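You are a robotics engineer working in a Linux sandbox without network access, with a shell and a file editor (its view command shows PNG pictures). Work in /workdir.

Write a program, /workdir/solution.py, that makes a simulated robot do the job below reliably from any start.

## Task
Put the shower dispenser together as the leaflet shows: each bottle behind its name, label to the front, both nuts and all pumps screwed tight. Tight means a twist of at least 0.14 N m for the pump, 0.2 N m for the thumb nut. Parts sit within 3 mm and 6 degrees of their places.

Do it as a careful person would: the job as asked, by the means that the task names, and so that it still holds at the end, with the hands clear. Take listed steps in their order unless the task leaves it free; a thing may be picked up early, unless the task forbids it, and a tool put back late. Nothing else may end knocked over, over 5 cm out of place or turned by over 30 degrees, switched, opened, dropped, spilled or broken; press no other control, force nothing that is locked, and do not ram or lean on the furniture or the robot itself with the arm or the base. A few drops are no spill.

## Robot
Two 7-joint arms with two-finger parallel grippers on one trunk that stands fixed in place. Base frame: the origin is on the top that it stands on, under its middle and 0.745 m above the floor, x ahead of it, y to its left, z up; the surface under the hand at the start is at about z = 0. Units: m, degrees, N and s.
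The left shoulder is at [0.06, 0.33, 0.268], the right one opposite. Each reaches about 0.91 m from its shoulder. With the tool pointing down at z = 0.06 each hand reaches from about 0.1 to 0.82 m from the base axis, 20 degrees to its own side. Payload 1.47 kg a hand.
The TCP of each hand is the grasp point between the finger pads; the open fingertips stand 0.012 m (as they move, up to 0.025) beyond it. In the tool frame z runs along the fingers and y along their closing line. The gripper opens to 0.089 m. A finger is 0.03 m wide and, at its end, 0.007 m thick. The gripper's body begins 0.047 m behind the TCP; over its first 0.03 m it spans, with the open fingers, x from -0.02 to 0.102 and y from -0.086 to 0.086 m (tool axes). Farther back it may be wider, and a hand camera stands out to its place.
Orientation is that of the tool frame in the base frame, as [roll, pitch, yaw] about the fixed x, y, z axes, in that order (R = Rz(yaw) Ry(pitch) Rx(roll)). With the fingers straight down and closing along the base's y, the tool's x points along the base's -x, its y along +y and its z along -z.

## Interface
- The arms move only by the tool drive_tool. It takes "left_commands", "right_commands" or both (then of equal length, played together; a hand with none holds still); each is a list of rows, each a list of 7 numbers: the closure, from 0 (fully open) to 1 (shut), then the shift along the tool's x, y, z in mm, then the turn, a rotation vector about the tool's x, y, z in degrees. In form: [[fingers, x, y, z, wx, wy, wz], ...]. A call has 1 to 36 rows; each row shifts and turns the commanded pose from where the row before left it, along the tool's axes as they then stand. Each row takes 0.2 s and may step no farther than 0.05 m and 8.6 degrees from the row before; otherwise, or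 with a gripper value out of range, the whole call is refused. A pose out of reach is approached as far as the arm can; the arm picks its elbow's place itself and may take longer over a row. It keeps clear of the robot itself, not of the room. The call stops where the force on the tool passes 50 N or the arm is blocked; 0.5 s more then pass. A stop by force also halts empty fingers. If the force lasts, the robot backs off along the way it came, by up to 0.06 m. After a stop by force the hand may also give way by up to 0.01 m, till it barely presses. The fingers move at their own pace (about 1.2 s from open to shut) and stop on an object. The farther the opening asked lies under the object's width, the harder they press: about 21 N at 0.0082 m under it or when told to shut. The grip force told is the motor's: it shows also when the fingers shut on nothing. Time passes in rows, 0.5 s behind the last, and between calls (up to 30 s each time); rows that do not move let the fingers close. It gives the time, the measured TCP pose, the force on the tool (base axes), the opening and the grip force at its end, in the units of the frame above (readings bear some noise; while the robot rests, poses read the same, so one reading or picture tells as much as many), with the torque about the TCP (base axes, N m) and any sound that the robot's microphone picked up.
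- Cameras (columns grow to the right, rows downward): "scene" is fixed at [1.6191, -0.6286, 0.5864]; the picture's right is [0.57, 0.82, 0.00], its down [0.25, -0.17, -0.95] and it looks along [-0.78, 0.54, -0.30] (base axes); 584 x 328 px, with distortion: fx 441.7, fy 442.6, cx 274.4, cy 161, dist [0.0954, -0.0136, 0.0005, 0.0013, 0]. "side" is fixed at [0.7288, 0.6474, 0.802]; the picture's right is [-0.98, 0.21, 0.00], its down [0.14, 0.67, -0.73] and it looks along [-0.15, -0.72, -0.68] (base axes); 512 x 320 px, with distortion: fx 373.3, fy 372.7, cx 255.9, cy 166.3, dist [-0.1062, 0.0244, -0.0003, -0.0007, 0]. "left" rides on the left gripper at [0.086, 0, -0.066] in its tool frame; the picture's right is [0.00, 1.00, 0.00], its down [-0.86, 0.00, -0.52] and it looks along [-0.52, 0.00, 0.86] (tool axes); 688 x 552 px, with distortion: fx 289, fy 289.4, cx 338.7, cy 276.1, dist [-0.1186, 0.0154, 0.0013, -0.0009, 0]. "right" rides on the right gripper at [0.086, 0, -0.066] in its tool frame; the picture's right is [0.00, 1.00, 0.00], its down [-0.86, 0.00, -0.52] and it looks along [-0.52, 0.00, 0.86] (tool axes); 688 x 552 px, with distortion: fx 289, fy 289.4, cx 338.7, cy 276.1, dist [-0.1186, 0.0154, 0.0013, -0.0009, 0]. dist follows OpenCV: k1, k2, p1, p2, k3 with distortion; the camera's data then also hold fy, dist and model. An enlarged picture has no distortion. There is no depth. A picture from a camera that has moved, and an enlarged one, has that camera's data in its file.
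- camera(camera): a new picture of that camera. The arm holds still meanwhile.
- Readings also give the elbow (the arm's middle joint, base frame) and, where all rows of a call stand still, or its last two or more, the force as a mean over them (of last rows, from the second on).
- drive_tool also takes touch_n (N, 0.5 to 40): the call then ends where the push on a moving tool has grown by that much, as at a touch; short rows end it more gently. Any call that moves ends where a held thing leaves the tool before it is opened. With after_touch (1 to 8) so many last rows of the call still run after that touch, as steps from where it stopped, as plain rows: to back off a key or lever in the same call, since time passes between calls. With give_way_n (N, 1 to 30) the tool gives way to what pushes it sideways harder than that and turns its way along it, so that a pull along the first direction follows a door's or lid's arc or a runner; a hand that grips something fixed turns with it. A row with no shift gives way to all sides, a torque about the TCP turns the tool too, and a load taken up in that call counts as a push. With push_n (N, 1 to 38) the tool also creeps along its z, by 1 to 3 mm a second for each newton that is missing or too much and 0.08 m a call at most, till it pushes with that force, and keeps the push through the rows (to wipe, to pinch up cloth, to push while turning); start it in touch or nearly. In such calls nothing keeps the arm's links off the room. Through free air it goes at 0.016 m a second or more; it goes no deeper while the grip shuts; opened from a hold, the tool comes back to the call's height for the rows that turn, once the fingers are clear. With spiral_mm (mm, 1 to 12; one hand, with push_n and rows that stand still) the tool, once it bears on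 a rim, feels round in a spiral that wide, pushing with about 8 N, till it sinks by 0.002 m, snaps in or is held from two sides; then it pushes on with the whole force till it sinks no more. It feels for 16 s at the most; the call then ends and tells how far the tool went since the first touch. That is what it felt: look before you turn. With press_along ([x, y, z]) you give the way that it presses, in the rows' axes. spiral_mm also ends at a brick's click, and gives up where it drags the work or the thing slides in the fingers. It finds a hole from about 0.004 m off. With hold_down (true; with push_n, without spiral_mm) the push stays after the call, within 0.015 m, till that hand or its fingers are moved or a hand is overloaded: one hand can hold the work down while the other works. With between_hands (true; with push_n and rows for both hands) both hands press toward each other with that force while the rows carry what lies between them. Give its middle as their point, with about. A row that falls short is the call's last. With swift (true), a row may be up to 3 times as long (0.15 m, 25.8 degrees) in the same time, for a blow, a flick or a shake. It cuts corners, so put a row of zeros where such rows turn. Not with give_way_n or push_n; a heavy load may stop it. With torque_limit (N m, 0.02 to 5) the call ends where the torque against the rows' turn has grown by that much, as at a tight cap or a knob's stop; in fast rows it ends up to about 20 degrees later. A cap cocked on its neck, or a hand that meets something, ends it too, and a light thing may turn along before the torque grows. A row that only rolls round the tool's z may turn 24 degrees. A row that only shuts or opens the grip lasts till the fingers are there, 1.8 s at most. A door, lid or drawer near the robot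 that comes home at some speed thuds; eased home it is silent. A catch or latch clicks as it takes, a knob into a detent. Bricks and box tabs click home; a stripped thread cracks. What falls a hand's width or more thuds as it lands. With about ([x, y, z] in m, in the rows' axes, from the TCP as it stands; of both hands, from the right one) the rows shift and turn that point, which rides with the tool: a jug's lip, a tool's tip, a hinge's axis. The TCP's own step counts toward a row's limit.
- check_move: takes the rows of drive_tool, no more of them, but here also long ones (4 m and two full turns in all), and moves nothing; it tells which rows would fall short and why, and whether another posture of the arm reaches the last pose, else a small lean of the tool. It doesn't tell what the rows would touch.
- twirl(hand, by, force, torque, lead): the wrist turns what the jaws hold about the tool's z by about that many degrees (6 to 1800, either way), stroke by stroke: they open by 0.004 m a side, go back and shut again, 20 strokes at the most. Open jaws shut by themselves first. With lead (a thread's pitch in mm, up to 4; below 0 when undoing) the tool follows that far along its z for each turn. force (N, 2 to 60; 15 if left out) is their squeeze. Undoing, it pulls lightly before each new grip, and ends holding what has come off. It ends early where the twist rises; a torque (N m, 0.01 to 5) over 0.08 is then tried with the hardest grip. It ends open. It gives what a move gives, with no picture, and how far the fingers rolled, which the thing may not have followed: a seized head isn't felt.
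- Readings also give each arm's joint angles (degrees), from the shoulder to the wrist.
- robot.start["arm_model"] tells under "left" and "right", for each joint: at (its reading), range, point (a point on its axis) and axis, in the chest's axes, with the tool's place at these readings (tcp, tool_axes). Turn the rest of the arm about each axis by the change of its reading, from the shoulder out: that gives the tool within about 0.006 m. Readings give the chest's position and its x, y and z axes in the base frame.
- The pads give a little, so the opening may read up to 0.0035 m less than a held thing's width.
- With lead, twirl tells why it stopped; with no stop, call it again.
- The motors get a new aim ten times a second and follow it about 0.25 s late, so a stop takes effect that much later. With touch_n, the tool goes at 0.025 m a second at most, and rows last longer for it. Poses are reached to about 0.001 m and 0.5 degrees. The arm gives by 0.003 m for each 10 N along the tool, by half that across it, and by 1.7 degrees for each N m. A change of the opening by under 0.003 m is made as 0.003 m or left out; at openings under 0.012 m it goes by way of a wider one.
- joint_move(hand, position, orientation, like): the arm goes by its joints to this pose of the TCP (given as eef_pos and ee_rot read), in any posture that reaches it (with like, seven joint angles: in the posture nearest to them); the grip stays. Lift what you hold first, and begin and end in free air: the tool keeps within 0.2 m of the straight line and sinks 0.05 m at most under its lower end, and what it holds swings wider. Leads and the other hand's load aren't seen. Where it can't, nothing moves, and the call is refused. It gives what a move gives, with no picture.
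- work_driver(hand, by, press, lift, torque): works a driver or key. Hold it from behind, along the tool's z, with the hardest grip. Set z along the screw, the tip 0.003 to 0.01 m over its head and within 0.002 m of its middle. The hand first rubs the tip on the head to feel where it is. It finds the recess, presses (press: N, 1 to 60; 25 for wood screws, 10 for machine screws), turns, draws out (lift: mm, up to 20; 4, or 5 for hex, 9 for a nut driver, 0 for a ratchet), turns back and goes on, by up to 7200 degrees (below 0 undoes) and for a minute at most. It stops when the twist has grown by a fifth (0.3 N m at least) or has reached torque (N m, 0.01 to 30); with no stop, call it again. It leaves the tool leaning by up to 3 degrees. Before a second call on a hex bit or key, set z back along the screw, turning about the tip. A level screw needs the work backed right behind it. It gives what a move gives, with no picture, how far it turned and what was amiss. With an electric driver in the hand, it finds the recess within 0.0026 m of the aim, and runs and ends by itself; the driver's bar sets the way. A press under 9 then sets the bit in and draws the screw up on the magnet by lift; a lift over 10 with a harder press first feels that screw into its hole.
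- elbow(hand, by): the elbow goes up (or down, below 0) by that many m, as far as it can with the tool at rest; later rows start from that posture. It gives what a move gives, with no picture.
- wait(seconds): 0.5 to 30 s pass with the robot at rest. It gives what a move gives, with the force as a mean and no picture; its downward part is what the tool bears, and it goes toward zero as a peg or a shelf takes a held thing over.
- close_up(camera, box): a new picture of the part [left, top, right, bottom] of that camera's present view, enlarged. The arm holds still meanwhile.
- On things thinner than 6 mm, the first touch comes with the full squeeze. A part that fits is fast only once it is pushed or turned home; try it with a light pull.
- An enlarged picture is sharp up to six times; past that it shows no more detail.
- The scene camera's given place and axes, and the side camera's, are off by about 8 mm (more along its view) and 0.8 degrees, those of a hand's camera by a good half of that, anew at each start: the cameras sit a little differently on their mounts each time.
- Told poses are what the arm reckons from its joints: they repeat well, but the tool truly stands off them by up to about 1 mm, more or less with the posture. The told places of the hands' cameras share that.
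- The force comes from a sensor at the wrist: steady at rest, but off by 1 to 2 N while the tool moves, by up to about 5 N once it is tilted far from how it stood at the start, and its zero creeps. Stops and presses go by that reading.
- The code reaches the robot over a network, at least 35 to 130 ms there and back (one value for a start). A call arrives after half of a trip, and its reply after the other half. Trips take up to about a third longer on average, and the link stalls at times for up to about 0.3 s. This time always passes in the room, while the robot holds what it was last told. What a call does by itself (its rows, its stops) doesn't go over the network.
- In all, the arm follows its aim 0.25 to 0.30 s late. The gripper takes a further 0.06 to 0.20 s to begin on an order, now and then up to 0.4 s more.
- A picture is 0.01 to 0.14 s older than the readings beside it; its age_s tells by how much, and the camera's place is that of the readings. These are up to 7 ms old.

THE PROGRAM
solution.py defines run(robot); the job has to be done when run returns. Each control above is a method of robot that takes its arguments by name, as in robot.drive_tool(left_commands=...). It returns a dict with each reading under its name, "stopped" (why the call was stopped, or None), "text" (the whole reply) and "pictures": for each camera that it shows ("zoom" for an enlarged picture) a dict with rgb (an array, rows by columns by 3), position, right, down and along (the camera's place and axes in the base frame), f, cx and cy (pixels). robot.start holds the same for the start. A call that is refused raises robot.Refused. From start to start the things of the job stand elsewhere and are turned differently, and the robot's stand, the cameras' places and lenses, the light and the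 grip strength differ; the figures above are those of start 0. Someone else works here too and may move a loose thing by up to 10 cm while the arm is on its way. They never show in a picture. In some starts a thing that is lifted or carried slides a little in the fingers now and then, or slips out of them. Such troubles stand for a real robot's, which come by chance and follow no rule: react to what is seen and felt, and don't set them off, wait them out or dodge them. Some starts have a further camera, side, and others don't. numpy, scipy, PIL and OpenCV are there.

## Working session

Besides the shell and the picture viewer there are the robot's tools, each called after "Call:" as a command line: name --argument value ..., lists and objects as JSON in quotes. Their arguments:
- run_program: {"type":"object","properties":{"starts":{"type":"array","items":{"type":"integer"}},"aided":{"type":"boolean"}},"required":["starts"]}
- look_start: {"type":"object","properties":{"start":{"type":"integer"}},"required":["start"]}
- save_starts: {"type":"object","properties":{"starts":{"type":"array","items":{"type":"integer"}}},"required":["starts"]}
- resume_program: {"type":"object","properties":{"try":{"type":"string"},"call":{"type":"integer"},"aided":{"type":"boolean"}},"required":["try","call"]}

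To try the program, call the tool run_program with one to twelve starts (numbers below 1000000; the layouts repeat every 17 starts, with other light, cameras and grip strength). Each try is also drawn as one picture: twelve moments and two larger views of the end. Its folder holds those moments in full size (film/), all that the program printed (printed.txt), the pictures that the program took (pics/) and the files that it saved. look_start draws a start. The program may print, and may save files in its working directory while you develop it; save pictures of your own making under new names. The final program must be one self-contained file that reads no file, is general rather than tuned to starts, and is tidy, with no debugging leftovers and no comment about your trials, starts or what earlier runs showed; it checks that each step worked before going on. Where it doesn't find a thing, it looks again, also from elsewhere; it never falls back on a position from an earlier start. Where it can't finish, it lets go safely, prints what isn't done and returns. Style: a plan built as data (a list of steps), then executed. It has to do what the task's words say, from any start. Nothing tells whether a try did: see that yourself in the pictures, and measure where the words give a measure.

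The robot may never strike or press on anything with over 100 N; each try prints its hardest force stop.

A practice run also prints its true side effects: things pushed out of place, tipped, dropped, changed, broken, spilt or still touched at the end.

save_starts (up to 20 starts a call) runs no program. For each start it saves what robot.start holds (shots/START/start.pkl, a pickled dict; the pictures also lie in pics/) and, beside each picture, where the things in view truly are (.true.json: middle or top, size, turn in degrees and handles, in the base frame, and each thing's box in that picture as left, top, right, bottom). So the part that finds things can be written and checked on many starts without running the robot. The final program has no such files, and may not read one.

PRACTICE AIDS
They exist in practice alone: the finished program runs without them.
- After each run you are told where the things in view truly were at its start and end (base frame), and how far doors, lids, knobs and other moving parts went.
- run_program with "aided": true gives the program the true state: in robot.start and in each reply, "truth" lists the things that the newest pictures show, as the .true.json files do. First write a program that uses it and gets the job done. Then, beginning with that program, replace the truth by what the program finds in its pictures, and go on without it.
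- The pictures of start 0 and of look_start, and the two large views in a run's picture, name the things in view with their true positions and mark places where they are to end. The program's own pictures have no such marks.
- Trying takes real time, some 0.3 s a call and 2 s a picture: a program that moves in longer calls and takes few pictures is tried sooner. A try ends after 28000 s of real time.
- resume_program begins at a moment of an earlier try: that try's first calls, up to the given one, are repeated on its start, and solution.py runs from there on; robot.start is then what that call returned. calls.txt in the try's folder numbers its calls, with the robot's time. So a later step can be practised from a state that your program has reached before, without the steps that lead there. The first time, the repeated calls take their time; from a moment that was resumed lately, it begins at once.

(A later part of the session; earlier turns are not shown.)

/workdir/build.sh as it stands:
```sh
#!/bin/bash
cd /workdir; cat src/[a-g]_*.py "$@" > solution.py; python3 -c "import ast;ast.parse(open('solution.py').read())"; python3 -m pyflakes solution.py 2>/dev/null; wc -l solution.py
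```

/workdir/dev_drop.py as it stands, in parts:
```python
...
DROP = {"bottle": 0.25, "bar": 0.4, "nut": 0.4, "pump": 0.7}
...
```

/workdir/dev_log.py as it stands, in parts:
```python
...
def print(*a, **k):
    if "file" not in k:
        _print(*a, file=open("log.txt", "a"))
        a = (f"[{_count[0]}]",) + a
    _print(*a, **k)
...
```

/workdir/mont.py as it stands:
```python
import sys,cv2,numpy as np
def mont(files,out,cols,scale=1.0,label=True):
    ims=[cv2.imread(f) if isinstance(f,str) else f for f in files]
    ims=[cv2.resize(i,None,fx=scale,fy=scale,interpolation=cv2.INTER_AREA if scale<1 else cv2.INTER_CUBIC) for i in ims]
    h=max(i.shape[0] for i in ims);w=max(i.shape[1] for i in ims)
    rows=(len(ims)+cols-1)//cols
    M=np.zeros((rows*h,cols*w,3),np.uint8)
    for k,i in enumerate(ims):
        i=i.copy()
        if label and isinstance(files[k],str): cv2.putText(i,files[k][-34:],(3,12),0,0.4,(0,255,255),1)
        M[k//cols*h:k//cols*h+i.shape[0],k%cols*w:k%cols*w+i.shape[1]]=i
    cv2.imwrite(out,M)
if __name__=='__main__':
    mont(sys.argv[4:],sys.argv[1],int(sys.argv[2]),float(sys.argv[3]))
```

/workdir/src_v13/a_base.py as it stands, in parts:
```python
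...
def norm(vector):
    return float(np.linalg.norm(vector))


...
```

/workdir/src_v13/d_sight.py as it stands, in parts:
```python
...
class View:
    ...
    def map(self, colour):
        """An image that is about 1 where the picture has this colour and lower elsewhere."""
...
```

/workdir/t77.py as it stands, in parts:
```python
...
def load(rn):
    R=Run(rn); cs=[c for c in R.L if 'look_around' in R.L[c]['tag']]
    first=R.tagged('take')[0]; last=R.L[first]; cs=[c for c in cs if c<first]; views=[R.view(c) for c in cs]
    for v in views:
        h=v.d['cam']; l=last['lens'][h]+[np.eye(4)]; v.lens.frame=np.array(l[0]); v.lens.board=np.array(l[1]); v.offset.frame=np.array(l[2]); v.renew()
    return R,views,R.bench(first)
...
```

View /workdir/runs/053_start159/film.png

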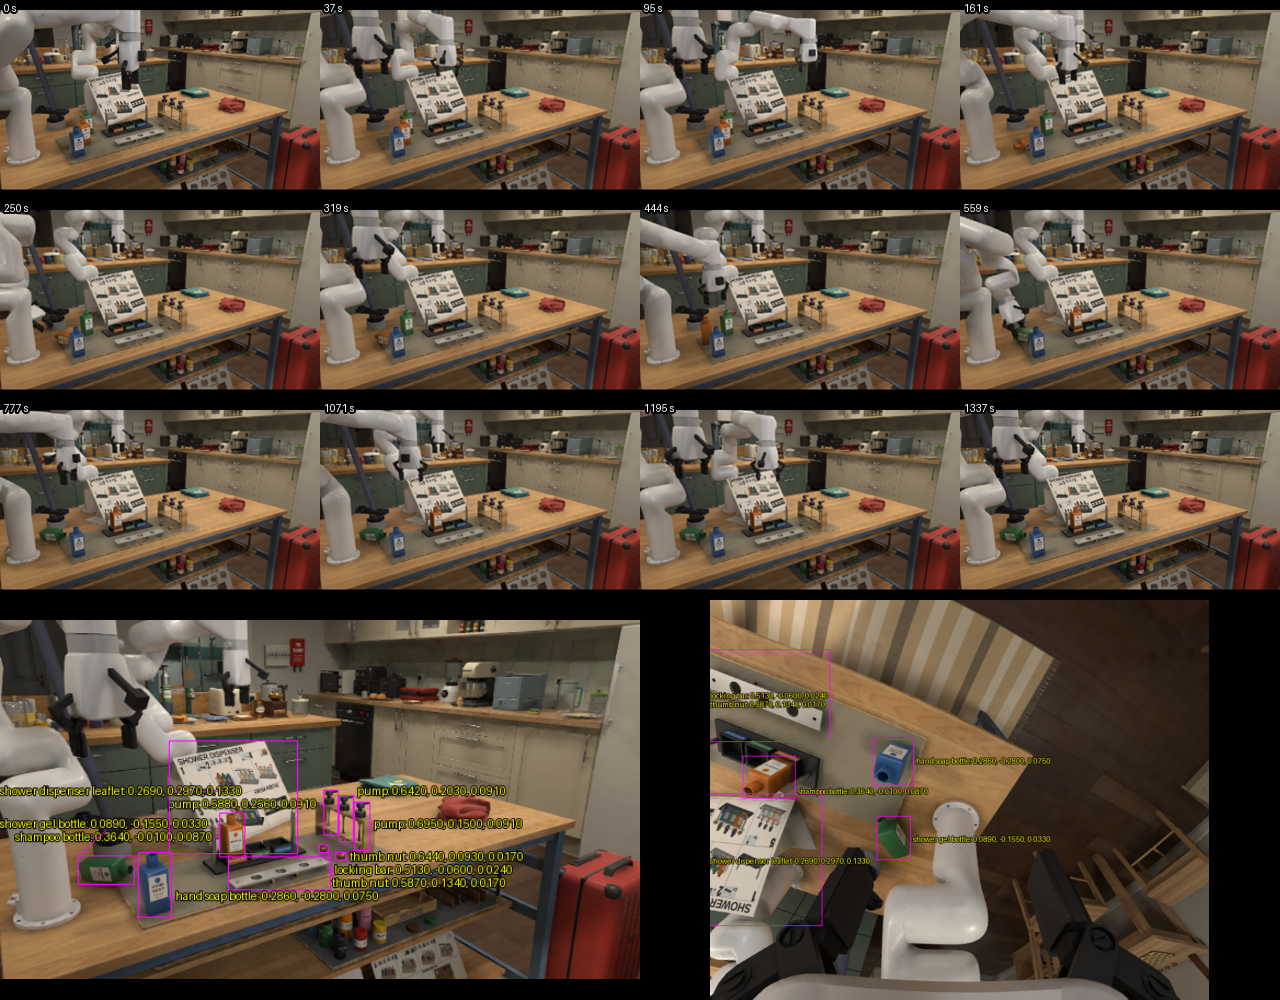

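```bash
cd /workdir; md5sum solution.py final_v13.py; ls runs/053_start159 runs/053_start159/pics | head -30; head -5 runs/053_start159/calls.txt | cut -c1-400; sed -n 60,330p runs/053_start159/calls.txt | cut -c1-170 | grep -v " camera " | head -220
```

```text
03e7822f9d7e2b3cc494387f700de1fc  solution.py
03e7822f9d7e2b3cc494387f700de1fc  final_v13.py
runs/053_start159:
calls.txt
film
film.png
pics
printed.txt
solution.py

runs/053_start159/pics:
000_left.json
000_left.png
000_right.json
000_right.png
000_scene.json
000_scene.png
000_side.json
000_side.png
006_right.json
006_right.png
010_right.json
010_right.png
013_right.json
013_right.png
017_right.json
017_right.png
023_left.json
023_left.png
027_left.json
027_left.png
031_left.json
1 1.6 s drive_tool
2 5.1 s joint_move
3 6.1 s drive_tool
4 8.2 s joint_move
5 8.3 s camera
60 143.9 s camera
61 145.0 s drive_tool
62 148.8 s drive_tool
63 150.3 s drive_tool
64 151.7 s drive_tool
65 154.2 s drive_tool
66 155.2 s drive_tool
67 157.3 s drive_tool
68 157.3 s camera
69 158.4 s drive_tool
70 160.9 s joint_move
71 161.0 s camera
72 162.3 s drive_tool
73 164.8 s joint_move
74 164.9 s camera
75 165.9 s drive_tool
76 168.5 s joint_move
77 168.6 s camera
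78 175.5 s drive_tool
79 178.1 s joint_move
80 178.1 s camera
81 179.5 s drive_tool
82 182.0 s joint_move
83 182.1 s camera
84 200.7 s drive_tool
85 202.5 s joint_move
86 204.5 s drive_tool
87 204.6 s camera
88 205.7 s drive_tool
89 209.5 s drive_tool
90 211.5 s drive_tool
91 212.9 s drive_tool
92 215.8 s drive_tool
93 215.9 s camera
94 217.5 s drive_tool
95 220.7 s drive_tool
96 221.8 s drive_tool
97 223.0 s drive_tool
98 225.6 s drive_tool
99 225.7 s camera
100 226.9 s drive_tool
101 229.1 s joint_move
102 229.2 s camera
103 230.3 s drive_tool
104 232.8 s joint_move
105 232.9 s camera
106 233.9 s drive_tool
107 236.5 s joint_move
108 236.6 s camera
109 240.8 s drive_tool
110 247.0 s joint_move
111 247.9 s elbow
112 250.3 s drive_tool
113 250.4 s camera
114 251.5 s drive_tool
115 255.1 s drive_tool
116 256.5 s drive_tool
117 257.9 s drive_tool
118 261.0 s drive_tool
119 262.6 s drive_tool
120 263.4 s drive_tool
121 271.3 s drive_tool
122 279.2 s drive_tool
123 280.4 s drive_tool
124 282.0 s drive_tool
125 284.5 s drive_tool
126 287.2 s joint_move
127 288.6 s drive_tool
128 288.7 s camera
129 289.9 s drive_tool
130 292.5 s joint_move
131 292.6 s camera
132 293.7 s drive_tool
133 296.2 s joint_move
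134 296.3 s camera
135 297.5 s drive_tool
136 300.1 s joint_move
137 300.2 s camera
138 303.0 s drive_tool
139 306.4 s joint_move
140 307.6 s drive_tool
141 308.6 s drive_tool
142 312.1 s joint_move
143 312.2 s camera
144 315.7 s drive_tool
145 319.2 s joint_move
146 320.9 s drive_tool
147 324.4 s joint_move
148 325.3 s elbow
149 327.6 s drive_tool
150 327.6 s camera
151 328.9 s drive_tool
152 332.7 s drive_tool
153 334.1 s drive_tool
154 335.5 s drive_tool
155 338.6 s drive_tool
156 340.0 s drive_tool
157 340.9 s drive_tool
158 348.8 s drive_tool
159 356.6 s drive_tool
160 357.9 s drive_tool
161 359.6 s drive_tool
162 362.1 s drive_tool
163 364.8 s joint_move
164 366.2 s drive_tool
165 366.2 s camera
166 367.5 s drive_tool
167 370.3 s joint_move
168 370.4 s camera
169 371.5 s drive_tool
170 374.0 s joint_move
171 374.1 s camera
172 375.4 s drive_tool
173 377.9 s joint_move
174 378.0 s camera
175 382.4 s drive_tool
176 385.1 s joint_move
177 386.0 s elbow
178 388.2 s drive_tool
179 388.3 s camera
180 389.4 s drive_tool
181 393.0 s drive_tool
182 394.4 s drive_tool
183 395.8 s drive_tool
184 398.9 s drive_tool
185 401.3 s joint_move
186 403.1 s joint_move
187 404.0 s elbow
188 406.3 s drive_tool
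189 406.3 s camera
190 408.0 s drive_tool
191 411.3 s drive_tool
192 412.3 s drive_tool
193 413.5 s drive_tool
194 415.4 s drive_tool
195 418.7 s joint_move
196 419.8 s drive_tool
197 420.9 s drive_tool
198 422.0 s drive_tool
199 424.9 s joint_move
200 425.0 s camera
201 426.9 s drive_tool
202 429.6 s joint_move
203 429.6 s camera
204 434.1 s drive_tool
205 437.5 s joint_move
206 439.5 s drive_tool
207 442.3 s joint_move
208 443.9 s drive_tool
209 444.0 s camera
210 445.9 s drive_tool
211 445.9 s camera
212 447.1 s drive_tool
213 450.9 s drive_tool
214 452.3 s drive_tool
215 453.7 s drive_tool
216 461.7 s drive_tool
217 463.9 s drive_tool
218 464.0 s camera
219 465.3 s drive_tool
220 467.1 s drive_tool
221 472.3 s drive_tool
222 473.5 s drive_tool
223 474.7 s drive_tool
224 474.8 s camera
225 476.8 s drive_tool
226 478.9 s joint_move
227 480.5 s drive_tool
228 480.6 s camera
229 481.7 s drive_tool
230 485.3 s drive_tool
231 486.7 s drive_tool
232 488.1 s drive_tool
233 489.8 s drive_tool
234 491.0 s drive_tool
235 493.1 s drive_tool
236 493.1 s camera
237 494.4 s drive_tool
238 496.9 s joint_move
239 497.0 s camera
240 501.6 s drive_tool
241 502.9 s joint_move
242 502.9 s camera
243 504.0 s drive_tool
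244 506.6 s joint_move
245 506.7 s camera
246 527.9 s drive_tool
247 529.7 s joint_move
248 532.0 s drive_tool
249 532.0 s camera
250 533.1 s drive_tool
251 536.8 s drive_tool
252 538.9 s drive_tool
253 540.5 s drive_tool
254 548.2 s drive_tool
255 549.2 s drive_tool
256 550.0 s drive_tool
257 551.4 s drive_tool
258 554.8 s drive_tool
259 554.8 s camera
260 556.0 s drive_tool
261 559.2 s drive_tool
262 560.4 s drive_tool
263 561.6 s drive_tool
264 563.2 s drive_tool
265 565.4 s drive_tool
266 569.1 s joint_move
267 570.2 s drive_tool
268 571.4 s drive_tool
269 572.5 s drive_tool
270 575.9 s joint_move
271 576.0 s camera
272 577.2 s drive_tool
273 579.8 s joint_move
274 580.1 s camera
275 581.3 s drive_tool
276 583.9 s joint_move
277 584.0 s camera
278 585.0 s drive_tool
279 587.6 s joint_move
```

```bash
cd /workdir && cat > t110.py <<'EOF'
import sys,glob,os,cv2,dd,numpy as np
from mont import mont
run=sys.argv[1]; a,b=map(int,sys.argv[2:4]); ims=[]
for f in sorted(glob.glob(f'runs/{run}/pics/*.png')):
    c=int(os.path.basename(f).split('_')[0])
    if a<=c<=b:
        p=dd.pic(f); im=cv2.resize(p['rgb'][:,:,::-1],(344,276)); cv2.putText(im,os.path.basename(f)[:5]+' '+str(np.round(p['position'],2).tolist()),(3,268),0,.5,(0,255,255),1); ims.append(im)
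print(len(ims)); mont(ims[:20],'v/u.png',5)
EOF
ls runs/053_start159/pics/*.png | xargs -n1 basename | tr '\n' ' ' | sed 's/.png//g' | cut -c1-1500; python3 t110.py 053_start159 275 365; cat dev_drop.py
```

```text
000_left 000_right 000_scene 000_side 006_right 010_right 013_right 017_right 023_left 027_left 031_left 034_left 038_left 042_left 045_left 049_left 056_right 059_right 063_right 066_right 071_right 074_right 083_right 087_right 090_right 093_right 097_right 100_right 105_right 112_right 119_right 122_right 125_right 129_right 135_right 154_right 157_right 160_right 163_right 171_left 179_right 198_right 201_right 204_right 208_right 213_right 224_right 238_left 241_left 248_right 250_right 257_right 264_right 268_right 276_right 279_right 283_right 286_right 291_right 301_right 316_left 319_left 322_left 325_left 331_left 338_right 363_left 367_left 370_left 373_left 382_right 385_right 388_right 392_right 401_left 404_left 407_left 410_left 417_left 421_left 424_left 427_left 436_right 439_right 442_right 445_right 455_left 458_left 461_left 464_left 471_left 474_left 477_left 480_left 490_right 493_right 496_right 499_right 508_left 511_left 515_left 518_left 525_left 528_left 531_left 534_left 543_right 546_right 550_right 553_right 562_left 565_left 568_left 571_left 578_left 581_left 585_left 588_left 597_right 600_right 603_right 606_right 615_left 619_left 622_left 625_left 632_left 635_left 638_left 641_left 650_right 653_right 657_right 660_right 669_left 672_left 675_left 678_left 685_left 688_left 691_left 694_left 704_right 707_right 710_right 713_right 722_left 725_left 728_left 731_left 738_left 742_left 745_left 748_left 757_right 760_right 763_right 766_righ
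13


# ==== dev only: stage falls by opening the fingers on the way
DROP = {"bottle": 0.25, "bar": 0.4, "nut": 0.4, "pump": 0.7}
_carry = Hands.carry; _dropped = set(); _rng = [None]
def _staged(self):
    grasp = self.grasp; arm = grasp.arm
    if _rng[0] is None: _rng[0] = np.random.default_rng(int(abs(arm.link.robot.start["left_eef_pos"][0] * 1e4 + arm.link.robot.start["right_eef_pos"][1] * 1e6)))
    if grasp.part.name in _dropped: return _carry(self)
    _dropped.add(grasp.part.name)
    if _rng[0].random() > DROP[grasp.part.kind]: return _carry(self)
    row = int(_rng[0].integers(2, 10)); calls = [0]; plain = arm.drive
    def drive(rows, **o):
        calls[0] += 1
        if calls[0] != 2: return plain(rows, **o)
        k = min(row, max(0, len(rows) - 3)); wide = float(1 - (HANDLES[grasp.part.kind].width + 0.008) / FULL_OPENING)
        rows = np.array(rows[:k + 3], float)
        commands = [[1.0 if i < k else wide, *(r[:3] * 1000).tolist(), *r[3:].tolist()] for i, r in enumerate(rows)][-36:]
        arm.run("drive_tool", **{f"{arm.name}_commands": commands})
        del arm.drive
        arm.grip(HANDLES[grasp.part.kind].width + 0.012); arm.grip()
        print("STAGED FALL of", grasp.part.name, np.round(arm.position, 3).tolist())
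        return "the held thing left the tool"
    arm.drive = drive
    try: return _carry(self)
    finally: arm.__dict__.pop("drive", None)
Hands.carry = _staged
ATTEMPTS = 7
_carry_out = carry_out
def carry_out(job, title, *a):
    ok = _carry_out(job, title, *a)
    if not ok: print("GAVE UP", title)
    return ok or not title.startswith(("find", "stand", "lay"))
```

View /workdir/v/u.png

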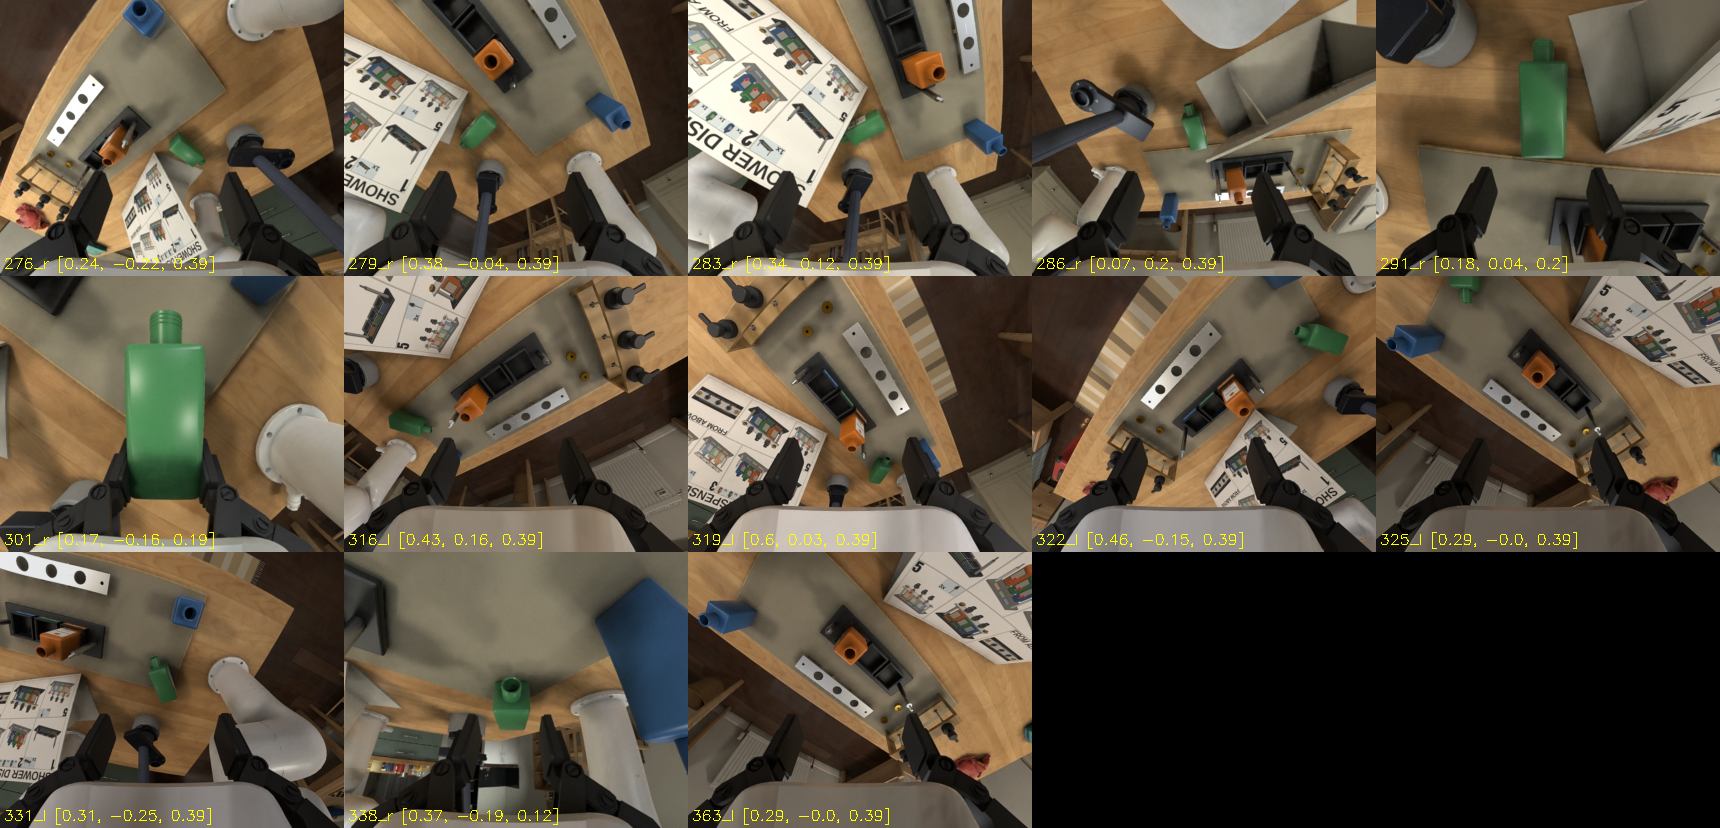

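```bash
cd /workdir && P=$(python3 -c "import json;print(json.load(open('runs/053_start159/pics/000_left.json'))['position'])") && cat > dev_bottles.py <<EOF


# ==== dev only: bottles alone, each staged to fall
PLAN = PLAN[:5] + PLAN[-1:]
ATTEMPTS = 8
_run0 = run
def run(robot):
    DROP["bottle"] = 0.0 if norm(np.subtract(robot.start["pictures"]["left"]["position"], $P)) < 0.001 else 1.0
    _run0(robot)
_carry_out2 = carry_out
def carry_out(job, title, *a): return _carry_out2(job, title, *a) or title.startswith("stand")
EOF
./build.sh dev_drop.py dev_bottles.py dev_log.py; grep -h "REFUSED" runs/0[2-5]*/log.txt | sed 's/^[0-9]* //' | sort | uniq -c; grep -c "REFUSED" runs/0[2-5]*/log.txt | grep -v ":0"
```

```text
2184 solution.py
     10 joint_move REFUSED joint_move was refused: it found no way there; nothing moved
runs/036_start32/log.txt:5
runs/045_start108/log.txt:3
runs/050_start38/log.txt:2
```

Call:
run_program --starts '[159,23,29,40,46,57,63,74]' --aided true

```text
start 159: the program ran to its end; ended at 262 s after 105 calls; force stops 0; side effects: none; picture: runs/054_start159/film.png
truly, at the start (base frame, m): shampoo bottle middle [0.263, -0.175, 0.075], turned 51.0 degrees; shower gel bottle middle [0.221, -0.064, 0.075], turned 56.0 degrees; hand soap bottle middle [0.286, -0.28, 0.075], turned 49.0 degrees; locking bar middle [0.513, -0.06, 0.024], turned 45.0 degrees; pump middle [0.695, 0.15, 0.091], turned 135.0 degrees; pump middle [0.642, 0.203, 0.091], turned 135.0 degrees; pump middle [0.588, 0.256, 0.091], turned 135.0 degrees; thumb nut middle [0.644, 0.093, 0.017], turned 11.0 degrees; thumb nut middle [0.587, 0.134, 0.017], turned 45.0 degrees; shower dispenser leaflet middle [0.269, 0.297, 0.133], turned 67.0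 degrees; dispenser holder middle [0.414, 0.039, 0.077], turned 45.0 degrees; beige work board middle [0.445, 0.007, 0.061], turned 45.0 degrees
truly, at the end (base frame, m): shampoo bottle middle [0.364, -0.01, 0.087], turned 45.0 degrees; shower gel bottle middle [0.413, 0.039, 0.087], turned 46.0 degrees; hand soap bottle middle [0.463, 0.089, 0.087], turned 44.0 degrees; locking bar middle [0.513, -0.06, 0.024], turned 45.0 degrees; pump middle [0.695, 0.15, 0.091], turned 135.0 degrees; pump middle [0.641, 0.203, 0.091], turned 135.0 degrees; pump middle [0.588, 0.256, 0.091], turned 135.0 degrees; thumb nut middle [0.644, 0.093, 0.017], turned 11.0 degrees; thumb nut middle [0.587, 0.134, 0.017], turned 45.0 degrees; shower dispenser leaflet middle [0.269, 0.297, 0.133], turned 67.0 degrees
[105] The dispenser is put together.
[105] real time 472 cpu 66 turned []

start 23: the program ran to its end; ended at 799 s after 407 calls; force stops 0; side effects: none; picture: runs/054_start23/film.png
truly, at the start (base frame, m): shampoo bottle middle [0.263, -0.175, 0.075], turned 51.0 degrees; shower gel bottle middle [0.221, -0.064, 0.075], turned 56.0 degrees; hand soap bottle middle [0.286, -0.28, 0.075], turned 49.0 degrees; locking bar middle [0.513, -0.06, 0.024], turned 45.0 degrees; pump middle [0.695, 0.15, 0.091], turned 135.0 degrees; pump middle [0.642, 0.203, 0.091], turned 135.0 degrees; pump middle [0.588, 0.256, 0.091], turned 135.0 degrees; thumb nut middle [0.644, 0.093, 0.017], turned 11.0 degrees; thumb nut middle [0.587, 0.134, 0.017], turned 45.0 degrees; shower dispenser leaflet middle [0.269, 0.297, 0.133], turned 67.0 degrees; dispenser holder middle [0.414, 0.039, 0.077], turned 45.0 degrees; beige work board middle [0.445,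 0.007, 0.061], turned 45.0 degrees
truly, at the end (base frame, m): shampoo bottle middle [0.364, -0.01, 0.087], turned 45.0 degrees; shower gel bottle middle [0.414, 0.039, 0.087], turned 44.0 degrees; hand soap bottle middle [0.463, 0.089, 0.087], turned 45.0 degrees; locking bar middle [0.513, -0.06, 0.024], turned 45.0 degrees; pump middle [0.695, 0.15, 0.091], turned 135.0 degrees; pump middle [0.642, 0.203, 0.091], turned 135.0 degrees; pump middle [0.588, 0.256, 0.091], turned 135.0 degrees; thumb nut middle [0.644, 0.093, 0.017], turned 11.0 degrees; thumb nut middle [0.587, 0.134, 0.017], turned 45.0 degrees; shower dispenser leaflet middle [0.269, 0.297, 0.133], turned 67.0 degrees
[67] STAGED FALL of shampoo bottle [0.342, -0.046, 0.304]
[67] stand the shampoo bottle behind its name: the right hand did not arrive (the held thing left the tool)
[148] STAGED FALL of shower gel bottle [0.221, -0.065, 0.291]
[148] stand the shower gel bottle behind its name: the right hand did not arrive (the held thing left the tool)
[230] NOTE heard: thud | stopped in row 8 (right hand): the held thing left the tool; the commanded pose is now the measured one
[230] stand the shower gel bottle behind its name: the right hand did not arrive (stopped in row 8 (right hand): the held thing left the tool; the commanded pose is now the measured one)
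[286] NOTE heard: thud | stopped in row 8 (right hand): the held thing left the tool; the commanded pose is now the measured one
[286] stand the shower gel bottle behind its name: the right hand did not arrive (stopped in row 8 (right hand): the held thing left the tool; the commanded pose is now the measured one)
[335] STAGED FALL of hand soap bottle [0.285, -0.28, 0.291]
[335] stand the hand soap bottle behind its name: the right hand did not arrive (the held thing left the tool)
[407] The dispenser is put together.
[407] real time 949 cpu 151 turned []

start 29: the program ran to its end; ended at 633 s after 341 calls; force stops 0; side effects: none; picture: runs/054_start29/film.png
truly, at the start (base frame, m): shampoo bottle middle [0.281, -0.181, 0.075], turned 78.0 degrees; shower gel bottle middle [0.243, -0.052, 0.075], turned 43.0 degrees; hand soap bottle middle [0.286, -0.28, 0.075], turned 49.0 degrees; locking bar middle [0.513, -0.06, 0.024], turned 45.0 degrees; pump middle [0.695, 0.15, 0.091], turned 135.0 degrees; pump middle [0.642, 0.203, 0.091], turned 135.0 degrees; pump middle [0.588, 0.256, 0.091], turned 135.0 degrees; thumb nut middle [0.643, 0.078, 0.017], turned 45.0 degrees; thumb nut middle [0.587, 0.134, 0.017], turned 45.0 degrees; shower dispenser leaflet middle [0.305, 0.327, 0.133], turned 42.0 degrees; dispenser holder middle [0.414, 0.039, 0.077], turned 45.0 degrees; beige work board middle [0.445, 0.007, 0.061], turned 45.0 degrees
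truly, at the end (base frame, m): shampoo bottle middle [0.364, -0.01, 0.087], turned 45.0 degrees; shower gel bottle middle [0.414, 0.039, 0.087], turned 46.0 degrees; hand soap bottle middle [0.463, 0.088, 0.087], turned 46.0 degrees; locking bar middle [0.513, -0.06, 0.024], turned 45.0 degrees; pump middle [0.695, 0.15, 0.091], turned 135.0 degrees; pump middle [0.642, 0.203, 0.091], turned 135.0 degrees; pump middle [0.588, 0.256, 0.091], turned 135.0 degrees; thumb nut middle [0.643, 0.078, 0.017], turned 45.0 degrees; thumb nut middle [0.587, 0.134, 0.017], turned 45.0 degrees; shower dispenser leaflet middle [0.305, 0.327, 0.133], turned 42.0 degrees
[65] NOTE heard: thud
[67] STAGED FALL of shampoo bottle [0.324, -0.096, 0.304]
[67] stand the shampoo bottle behind its name: the right hand did not arrive (the held thing left the tool)
[180] NOTE heard: thud
[182] STAGED FALL of shower gel bottle [0.305, -0.02, 0.303]
[182] stand the shower gel bottle behind its name: the right hand did not arrive (the held thing left the tool)
[298] NOTE heard: thud
[300] STAGED FALL of hand soap bottle [0.356, -0.136, 0.304]
[300] stand the hand soap bottle behind its name: the right hand did not arrive (the held thing left the tool)
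[341] The dispenser is put together.
[341] real time 819 cpu 137 turned []

start 40: the program ran to its end; ended at 846 s after 513 calls; force stops 0; side effects: sd soap on the floor; picture: runs/054_start40/film.png
truly, at the start (base frame, m): shampoo bottle middle [0.263, -0.175, 0.075], turned 51.0 degrees; shower gel bottle middle [0.221, -0.064, 0.075], turned 56.0 degrees; hand soap bottle middle [0.286, -0.28, 0.075], turned 49.0 degrees; locking bar middle [0.513, -0.06, 0.024], turned 45.0 degrees; pump middle [0.695, 0.15, 0.091], turned 135.0 degrees; pump middle [0.642, 0.203, 0.091], turned 135.0 degrees; pump middle [0.588, 0.256, 0.091], turned 135.0 degrees; thumb nut middle [0.644, 0.093, 0.017], turned 11.0 degrees; thumb nut middle [0.587, 0.134, 0.017], turned 45.0 degrees; shower dispenser leaflet middle [0.269, 0.297, 0.133], turned 67.0 degrees
truly, at the end (base frame, m): shampoo bottle middle [0.364, -0.01, 0.087], turned 45.0 degrees; shower gel bottle middle [0.414, 0.04, 0.087], turned 45.0 degrees; hand soap bottle middle [0.578, -0.537, -0.714], turned 60.0 degrees; locking bar middle [0.513, -0.06, 0.024], turned 45.0 degrees; pump middle [0.695, 0.15, 0.091], turned 135.0 degrees; pump middle [0.642, 0.203, 0.091], turned 135.0 degrees; pump middle [0.588, 0.256, 0.091], turned 135.0 degrees; thumb nut middle [0.644, 0.093, 0.017], turned 11.0 degrees; thumb nut middle [0.587, 0.134, 0.017], turned 45.0 degrees; shower dispenser leaflet middle [0.269, 0.297, 0.133], turned 67.0 degrees
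[64] stand the shampoo bottle behind its name: the right hand did not arrive (stopped in row 4 (right hand): the held thing left the tool; the commanded pose is now the measured one)
[101] NOTE heard: thud
[103] STAGED FALL of shower gel bottle [0.306, -0.019, 0.303]
[103] stand the shower gel bottle behind its name: the right hand did not arrive (the held thing left the tool)
[143] NOTE heard: thud
[144] NOTE heard: thud
[145] STAGED FALL of hand soap bottle [0.304, -0.241, 0.303]
[145] stand the hand soap bottle behind its name: the right hand did not arrive (the held thing left the tool)
[195] stand the hand soap bottle behind its name: the hand soap bottle is not to be found
[247] stand the hand soap bottle behind its name: the hand soap bottle is not to be found
[303] stand the hand soap bottle behind its name: the hand soap bottle is not to be found
[355] stand the hand soap bottle behind its name: the hand soap bottle is not to be found
[407] stand the hand soap bottle behind its name: the hand soap bottle is not to be found
[459] stand the hand soap bottle behind its name: the hand soap bottle is not to be found
[511] stand the hand soap bottle behind its name: the hand soap bottle is not to be found
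[511] GAVE UP stand the hand soap bottle behind its name
[513] The dispenser is put together.
[513] real time 922 cpu 109 turned []

start 46: the program ran to its end; ended at 1028 s after 614 calls; force stops 0; side effects: sd soap on the floor; picture: runs/054_start46/film.png
truly, at the start (base frame, m): shampoo bottle middle [0.281, -0.181, 0.075], turned 78.0 degrees; shower gel bottle middle [0.243, -0.052, 0.075], turned 43.0 degrees; hand soap bottle middle [0.286, -0.28, 0.075], turned 49.0 degrees; locking bar middle [0.513, -0.06, 0.024], turned 45.0 degrees; pump middle [0.695, 0.15, 0.091], turned 135.0 degrees; pump middle [0.642, 0.203, 0.091], turned 135.0 degrees; pump middle [0.588, 0.256, 0.091], turned 135.0 degrees; thumb nut middle [0.643, 0.078, 0.017], turned 45.0 degrees; thumb nut middle [0.587, 0.134, 0.017], turned 45.0 degrees; shower dispenser leaflet middle [0.305, 0.327, 0.133], turned 42.0 degrees; dispenser holder middle [0.414, 0.039, 0.077], turned 45.0 degrees; beige work board middle [0.445, 0.007, 0.061], turned 45.0 degrees
truly, at the end (base frame, m): shampoo bottle middle [0.364, -0.01, 0.087], turned 45.0 degrees; shower gel bottle middle [0.413, 0.039, 0.087], turned 45.0 degrees; hand soap bottle middle [0.579, -0.868, -0.72], turned 149.0 degrees; locking bar middle [0.513, -0.06, 0.024], turned 45.0 degrees; pump middle [0.695, 0.15, 0.091], turned 135.0 degrees; pump middle [0.642, 0.203, 0.091], turned 135.0 degrees; pump middle [0.588, 0.256, 0.091], turned 135.0 degrees; thumb nut middle [0.643, 0.078, 0.017], turned 45.0 degrees; thumb nut middle [0.587, 0.134, 0.017], turned 45.0 degrees; shower dispenser leaflet middle [0.305, 0.327, 0.133], turned 42.0 degrees
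[65] NOTE heard: thud
[67] STAGED FALL of shampoo bottle [0.282, -0.181, 0.303]
[67] stand the shampoo bottle behind its name: the right hand did not arrive (the held thing left the tool)
[146] NOTE heard: thud
[148] STAGED FALL of shower gel bottle [0.256, -0.046, 0.304]
[148] stand the shower gel bottle behind its name: the right hand did not arrive (the held thing left the tool)
[237] NOTE heard: thud, thud
[238] STAGED FALL of hand soap bottle [0.285, -0.28, 0.29]
[238] stand the hand soap bottle behind its name: the right hand did not arrive (the held thing left the tool)
[288] stand the hand soap bottle behind its name: the hand soap bottle is not to be found
[344] stand the hand soap bottle behind its name: the hand soap bottle is not to be found
[396] stand the hand soap bottle behind its name: the hand soap bottle is not to be found
[452] stand the hand soap bottle behind its name: the hand soap bottle is not to be found
[508] stand the hand soap bottle behind its name: the hand soap bottle is not to be found
[560] stand the hand soap bottle behind its name: the hand soap bottle is not to be found
[612] stand the hand soap bottle behind its name: the hand soap bottle is not to be found
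[612] GAVE UP stand the hand soap bottle behind its name
[614] The dispenser is put together.
[614] real time 1088 cpu 135 turned []

start 57: the program ran to its end; ended at 548 s after 273 calls; force stops 0; side effects: none; picture: runs/054_start57/film.png
truly, at the start (base frame, m): shampoo bottle middle [0.263, -0.175, 0.075], turned 51.0 degrees; shower gel bottle middle [0.221, -0.064, 0.075], turned 56.0 degrees; hand soap bottle middle [0.286, -0.28, 0.075], turned 49.0 degrees; locking bar middle [0.513, -0.06, 0.024], turned 45.0 degrees; pump middle [0.695, 0.15, 0.091], turned 135.0 degrees; pump middle [0.642, 0.203, 0.091], turned 135.0 degrees; pump middle [0.588, 0.256, 0.091], turned 135.0 degrees; thumb nut middle [0.644, 0.093, 0.017], turned 11.0 degrees; thumb nut middle [0.587, 0.134, 0.017], turned 45.0 degrees; shower dispenser leaflet middle [0.269, 0.297, 0.133], turned 67.0 degrees; dispenser holder middle [0.414, 0.039, 0.077], turned 45.0 degrees; beige work board middle [0.445, 0.007, 0.061], turned 45.0 degrees
truly, at the end (base frame, m): shampoo bottle middle [0.364, -0.01, 0.087], turned 45.0 degrees; shower gel bottle middle [0.413, 0.039, 0.087], turned 46.0 degrees; hand soap bottle middle [0.462, 0.088, 0.087], turned 45.0 degrees; locking bar middle [0.512, -0.06, 0.024], turned 46.0 degrees; pump middle [0.695, 0.15, 0.091], turned 135.0 degrees; pump middle [0.642, 0.203, 0.091], turned 135.0 degrees; pump middle [0.588, 0.256, 0.091], turned 135.0 degrees; thumb nut middle [0.644, 0.093, 0.017], turned 11.0 degrees; thumb nut middle [0.587, 0.134, 0.017], turned 45.0 degrees; shower dispenser leaflet middle [0.269, 0.297, 0.133], turned 67.0 degrees
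[65] NOTE heard: thud
[67] STAGED FALL of shampoo bottle [0.262, -0.176, 0.305]
[67] stand the shampoo bottle behind its name: the right hand did not arrive (the held thing left the tool)
[146] NOTE heard: thud
[148] STAGED FALL of shower gel bottle [0.329, -0.006, 0.303]
[148] stand the shower gel bottle behind its name: the right hand did not arrive (the held thing left the tool)
[242] NOTE heard: thud
[244] STAGED FALL of hand soap bottle [0.292, -0.267, 0.304]
[244] stand the hand soap bottle behind its name: the right hand did not arrive (the held thing left the tool)
[273] The dispenser is put together.
[273] real time 740 cpu 126 turned []

start 63: the program ran to its end; ended at 739 s after 379 calls; force stops 0; side effects: none; picture: runs/054_start63/film.png
truly, at the start (base frame, m): shampoo bottle middle [0.281, -0.181, 0.075], turned 78.0 degrees; shower gel bottle middle [0.243, -0.052, 0.075], turned 43.0 degrees; hand soap bottle middle [0.286, -0.28, 0.075], turned 49.0 degrees; locking bar middle [0.513, -0.06, 0.024], turned 45.0 degrees; pump middle [0.695, 0.15, 0.091], turned 135.0 degrees; pump middle [0.642, 0.203, 0.091], turned 135.0 degrees; pump middle [0.588, 0.256, 0.091], turned 135.0 degrees; thumb nut middle [0.643, 0.078, 0.017], turned 45.0 degrees; thumb nut middle [0.587, 0.134, 0.017], turned 45.0 degrees; shower dispenser leaflet middle [0.305, 0.327, 0.133], turned 42.0 degrees; dispenser holder middle [0.414, 0.039, 0.077], turned 45.0 degrees; beige work board middle [0.445, 0.007, 0.061], turned 45.0 degrees
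truly, at the end (base frame, m): shampoo bottle middle [0.364, -0.01, 0.087], turned 45.0 degrees; shower gel bottle middle [0.413, 0.039, 0.087], turned 45.0 degrees; hand soap bottle middle [0.463, 0.089, 0.087], turned 45.0 degrees; locking bar middle [0.513, -0.06, 0.024], turned 45.0 degrees; pump middle [0.695, 0.15, 0.091], turned 135.0 degrees; pump middle [0.642, 0.203, 0.091], turned 135.0 degrees; pump middle [0.588, 0.256, 0.091], turned 135.0 degrees; thumb nut middle [0.643, 0.078, 0.017], turned 45.0 degrees; thumb nut middle [0.587, 0.134, 0.017], turned 45.0 degrees; shower dispenser leaflet middle [0.304, 0.327, 0.133], turned 42.0 degrees
[65] NOTE heard: thud
[67] STAGED FALL of shampoo bottle [0.282, -0.181, 0.29]
[67] stand the shampoo bottle behind its name: the right hand did not arrive (the held thing left the tool)
[184] NOTE heard: thud
[186] STAGED FALL of shower gel bottle [0.244, -0.052, 0.303]
[186] stand the shower gel bottle behind its name: the right hand did not arrive (the held thing left the tool)
[286] NOTE heard: thud
[288] STAGED FALL of hand soap bottle [0.356, -0.135, 0.303]
[288] stand the hand soap bottle behind its name: the right hand did not arrive (the held thing left the tool)
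[379] The dispenser is put together.
[379] real time 884 cpu 157 turned []

start 74: the program ran to its end; ended at 607 s after 308 calls; force stops 0; side effects: none; picture: runs/054_start74/film.png
truly, at the start (base frame, m): shampoo bottle middle [0.263, -0.175, 0.075], turned 51.0 degrees; shower gel bottle middle [0.221, -0.064, 0.075], turned 56.0 degrees; hand soap bottle middle [0.286, -0.28, 0.075], turned 49.0 degrees; locking bar middle [0.513, -0.06, 0.024], turned 45.0 degrees; pump middle [0.695, 0.15, 0.091], turned 135.0 degrees; pump middle [0.642, 0.203, 0.091], turned 135.0 degrees; pump middle [0.588, 0.256, 0.091], turned 135.0 degrees; thumb nut middle [0.644, 0.093, 0.017], turned 11.0 degrees; thumb nut middle [0.587, 0.134, 0.017], turned 45.0 degrees; shower dispenser leaflet middle [0.269, 0.297, 0.133], turned 67.0 degrees; dispenser holder middle [0.414, 0.039, 0.077], turned 45.0 degrees; beige work board middle [0.445, 0.007, 0.061], turned 45.0 degrees
truly, at the end (base frame, m): shampoo bottle middle [0.364, -0.01, 0.087], turned 45.0 degrees; shower gel bottle middle [0.413, 0.039, 0.087], turned 46.0 degrees; hand soap bottle middle [0.463, 0.089, 0.087], turned 46.0 degrees; locking bar middle [0.513, -0.06, 0.024], turned 45.0 degrees; pump middle [0.695, 0.15, 0.091], turned 135.0 degrees; pump middle [0.642, 0.203, 0.091], turned 135.0 degrees; pump middle [0.588, 0.256, 0.091], turned 135.0 degrees; thumb nut middle [0.644, 0.093, 0.017], turned 11.0 degrees; thumb nut middle [0.587, 0.134, 0.017], turned 45.0 degrees; shower dispenser leaflet middle [0.269, 0.297, 0.133], turned 67.0 degrees
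[65] NOTE heard: thud
[67] STAGED FALL of shampoo bottle [0.263, -0.175, 0.304]
[67] stand the shampoo bottle behind its name: the right hand did not arrive (the held thing left the tool)
[184] NOTE heard: thud
[186] STAGED FALL of shower gel bottle [0.257, -0.045, 0.303]
[186] stand the shower gel bottle behind its name: the right hand did not arrive (the held thing left the tool)
[275] NOTE heard: thud
[277] STAGED FALL of hand soap bottle [0.343, -0.161, 0.303]
[277] stand the hand soap bottle behind its name: the right hand did not arrive (the held thing left the tool)
[308] The dispenser is put together.
[308] real time 791 cpu 130 turned []
```

```bash
cd /workdir; cat dev_truth_bench.py; cat fk.py | head -40; python3 - <<'EOF'
import pickle,numpy as np
s=pickle.load(open('/workdir/shots/0/start.pkl','rb'))
m=s['arm_model']['right']
print({k:v for k,v in m.items()} if isinstance(m,dict) else m)
EOF
sed -n 279,325p runs/053_start159/calls.txt | tr '\n' ';'
```

```text
BOTTLES = ("shampoo bottle", "shower gel bottle", "hand soap bottle")


@dataclass
class Part:
    name: str
    kind: str
    frame: np.ndarray = None


def true_frame(t):
    c = np.array(t["centre"], float); yaw = t["yaw"] - 90; z = t["foot_top_z"][0]
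    if t["name"] == "pump":
        return upright((c[0], c[1], t["foot_top_z"][1] - PUMP_TOP), yaw) @ pose((-0.0077, 0, 0))
    return upright((c[0], c[1], z), yaw)


class Bench:
    def __init__(self, link):
        self.link = link
        self.parts = {}
        self.holder = None
        self.pockets = dict(zip(BOTTLES, POCKET_YS))

    def snap(self, arm, tag):
        TAG[0] = tag
        return self.link.act("camera", camera=arm.name)["truth"]

    def obstacles(self, without=None):
        boxes = solids("holder", self.holder) + solids("rack", self.holder @ upright((0.045, 0.27, 0), 90))
        boxes.append(Box(self.holder, (-1, -1, -0.1), (1, 1, 0)))
        boxes.append(Box(self.holder, (-0.5, -0.5, 0), (-0.125, 0.5, 0.20)))
        boxes.append(Box(self.holder, (-0.5, -0.5, 0), (-0.16, 0.5, 0.27)))
        boxes.append(Box(np.eye(4), (-0.1, -0.05, 0), (0.125, 0.05, 0.6)))
        for part in self.parts.values():
            if part is not without:
                boxes += solids(part.kind, part.frame)
        return boxes

    def survey(self, hands):
        things = self.link.robot.start["truth"]
        self.holder = true_frame([t for t in things if t["name"] == "dispenser holder"][0])
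        seen = {}
        for arm in hands.arms[::-1]:
            hands.use(arm)
            for k, turn in enumerate((135, 45, -45, -135)):
                spot = apply(self.holder, (0.05, 0.08 * arm.side, (0.30, 0.24)[k % 2]))
                hands.travel(arm, tool_pose(spot, arm.azimuth(spot) + turn))
                for t in self.snap(arm, "survey"):
                    seen[(t["name"], tuple(np.round(t["centre"], 2)) if t["name"] in ("pump", "thumb nut") else 0)] = t
        for name, kind in [(b, "bottle") for b in BOTTLES] + [("locking bar", "bar"), ("thumb nut", "nut"), ("pump", "pump")]:
            frames = sorted((true_frame(t) for t in seen.values() if t["name"] == name), key=lambda f: (inverse(self.holder) @ f)[0, 3])
            for k, frame in enumerate(frames):
                n = f"{name} {k + 1}" if kind in ("nut", "pump") else name
                self.parts[n] = Part(n, kind, frame)

    def nearest(self, part, things, frame):
        mine = [t for t in things if part.name.startswith(t["name"])]
        if not mine:
            return None
        return min(mine, key=lambda t: norm(true_frame(t)[:3, 3] - frame[:3, 3]))

    def relocate(self, part, arm, hands):
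        t = self.nearest(part, self.snap(arm, "hover " + part.name), part.frame)
        if t is None or norm(true_frame(t)[:3, 3] - part.frame[:3, 3]) > 0.03:
            t = self.nearest(part, self.link.act("camera", camera="scene")["truth"] + ([t] if t else []), part.frame)
        if t is None:
            raise Setback("not seen")
        print("   hover", part.name, t["centre"], t["yaw"], t.get("tilt"), "moved %.1f" % (1000 * norm(true_frame(t)[:3, 3] - part.frame[:3, 3])))
        if t.get("tilt", 0) > 10:
            raise Setback("it is not upright")
        part.frame = true_frame(t)

    def in_hand(self, part, arm, hold):
        expected = arm.tool @ inverse(hold)
        t = self.nearest(part, self.snap(arm, "held " + part.name), expected)
        if t is None:
            return hold
        d = inverse(arm.tool @ inverse(hold)) @ true_frame(t)
        print("   held", part.name, np.round(d[:3, 3] * 1000, 1), round(heading(d), 1), "tilt", t.get("tilt"))
        if norm(d[:3, 3]) > 0.002:
            return inverse(pose(d[:3, 3])) @ hold
        return hold

    def confirm(self, part, arm):
        t = self.nearest(part, self.snap(arm, "placed " + part.name), part.frame)
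        if t is not None:
            d = inverse(part.frame) @ true_frame(t)
            print("   placed", part.name, np.round(d[:3, 3] * 1000, 1), round(heading(d), 1), "tilt", t.get("tilt"))

    def inspect(self, hands):
        arm = max(hands.arms, key=lambda a: -norm(a.position - self.holder[:3, 3]))
        for y in (-0.06, 0.06):
            hands.travel(arm, self.holder @ tool_pose((0.03, y, 0.25), 0))
            self.snap(arm, "inspect")
import pickle,numpy as np
from scipy.spatial.transform import Rotation as Rot
from scipy.optimize import least_squares
M=pickle.load(open('/workdir/shots/1/start.pkl','rb'))['arm_model']
def fk(h,q):
    m=M[h]; T=np.eye(4)
    for p,a,d in zip(m['point'],m['axis'],np.array(q)-m['at']):
        R=Rot.from_rotvec(np.array(a)/np.linalg.norm(a)*np.radians(d)).as_matrix(); X=np.eye(4); X[:3,:3]=R; X[:3,3]=p-R@p; T=T@X
    E=np.eye(4); E[:3,:3]=np.array(m['tool_axes']).T; E[:3,3]=m['tcp']
    T=T@E; T[2,3]+=.268; return T
def ik(h,T,j3,q0):
    def f(x):
        q=np.r_[x[:2],j3,x[2:]]; F=fk(h,q); return np.r_[(F[:3,3]-T[:3,3])*1000,Rot.from_matrix(F[:3,:3].T@T[:3,:3]).as_rotvec(degrees=True)]
    x=least_squares(f,np.delete(q0,2)).x; return np.r_[x[:2],j3,x[2:]]
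if __name__=='__main__':
  for q0 in ([0,12,0,91,0,78,0],[0,40,0,130,0,90,0],[0,40,0,70,0,30,0],[0,-20,0,60,0,80,0]):
    q0=np.array(q0,float);T=fk('left',q0)
    for j3 in (25,45,70):
        q=ik('left',T,j3,q0); d=[fk('left',q0+(q-q0)*s)[:3,3]-T[:3,3] for s in np.linspace(0,1,11)]
        print(T[:3,3].round(2),j3,q.round(),(max(d,key=np.linalg.norm)*1000).round(1))
{'at': [79.96, -32.85, -46.76, 121.93, -23.56, 82.6, -138.57], 'range': [[-175.0, 175.0], [-116.0, 118.0], [-175.0, 175.0], [-3.0, 181.0], [-175.0, 175.0], [-95.0, 178.0], [-175.0, 175.0]], 'point': [[0.06, -0.33, 0.0], [0.06, -0.33, 0.0], [0.0323, -0.4865, 0.2462], [0.0752, -0.4634, 0.2657], [0.3573, -0.256, 0.292], [0.3573, -0.256, 0.292], [0.4144, -0.2058, 0.195]], 'axis': [[0.0, 0.0, 1.0], [-0.9847, 0.1743, 0.0], [-0.0946, -0.5342, 0.8401], [-0.5679, 0.722, 0.3952], [0.744, 0.6557, -0.1289], [-0.6613, 0.7501, -0.0012], [0.0008, -0.001, -1.0]], 'slides': [False, False, False, False, False, False, False], 'tcp': [0.4145, -0.206, 0.0452], 'tool_axes': [[-1.0, 0.0005, -0.0008], [0.0005, 1.0, -0.001], [0.0008, -0.001, -1.0]]}
279 587.6 s joint_move;280 587.7 s camera;281 590.6 s drive_tool;282 591.7 s drive_tool;283 596.0 s joint_move;284 596.1 s camera;285 599.0 s drive_tool;286 601.2 s joint_move;287 602.6 s drive_tool;288 604.0 s joint_move;289 605.0 s elbow;290 607.2 s drive_tool;291 607.2 s camera;292 608.4 s drive_tool;293 612.2 s drive_tool;294 613.8 s drive_tool;295 615.2 s drive_tool;296 618.2 s drive_tool;297 620.1 s joint_move;298 621.6 s drive_tool;299 622.5 s drive_tool;300 623.4 s joint_move;301 631.3 s drive_tool;302 636.9 s drive_tool;303 638.1 s drive_tool;304 639.7 s drive_tool;305 641.5 s drive_tool;306 645.1 s joint_move;307 646.2 s drive_tool;308 647.4 s drive_tool;309 648.5 s drive_tool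;310 651.9 s joint_move;311 652.0 s camera;312 653.2 s drive_tool;313 655.8 s joint_move;314 655.9 s camera;315 656.9 s drive_tool;316 659.5 s joint_move;317 659.6 s camera;318 660.8 s drive_tool;319 663.4 s joint_move;320 663.5 s camera;321 670.1 s drive_tool;322 671.4 s drive_tool;323 672.7 s drive_tool;324 676.2 s joint_move;325 678.0 s drive_tool;
```

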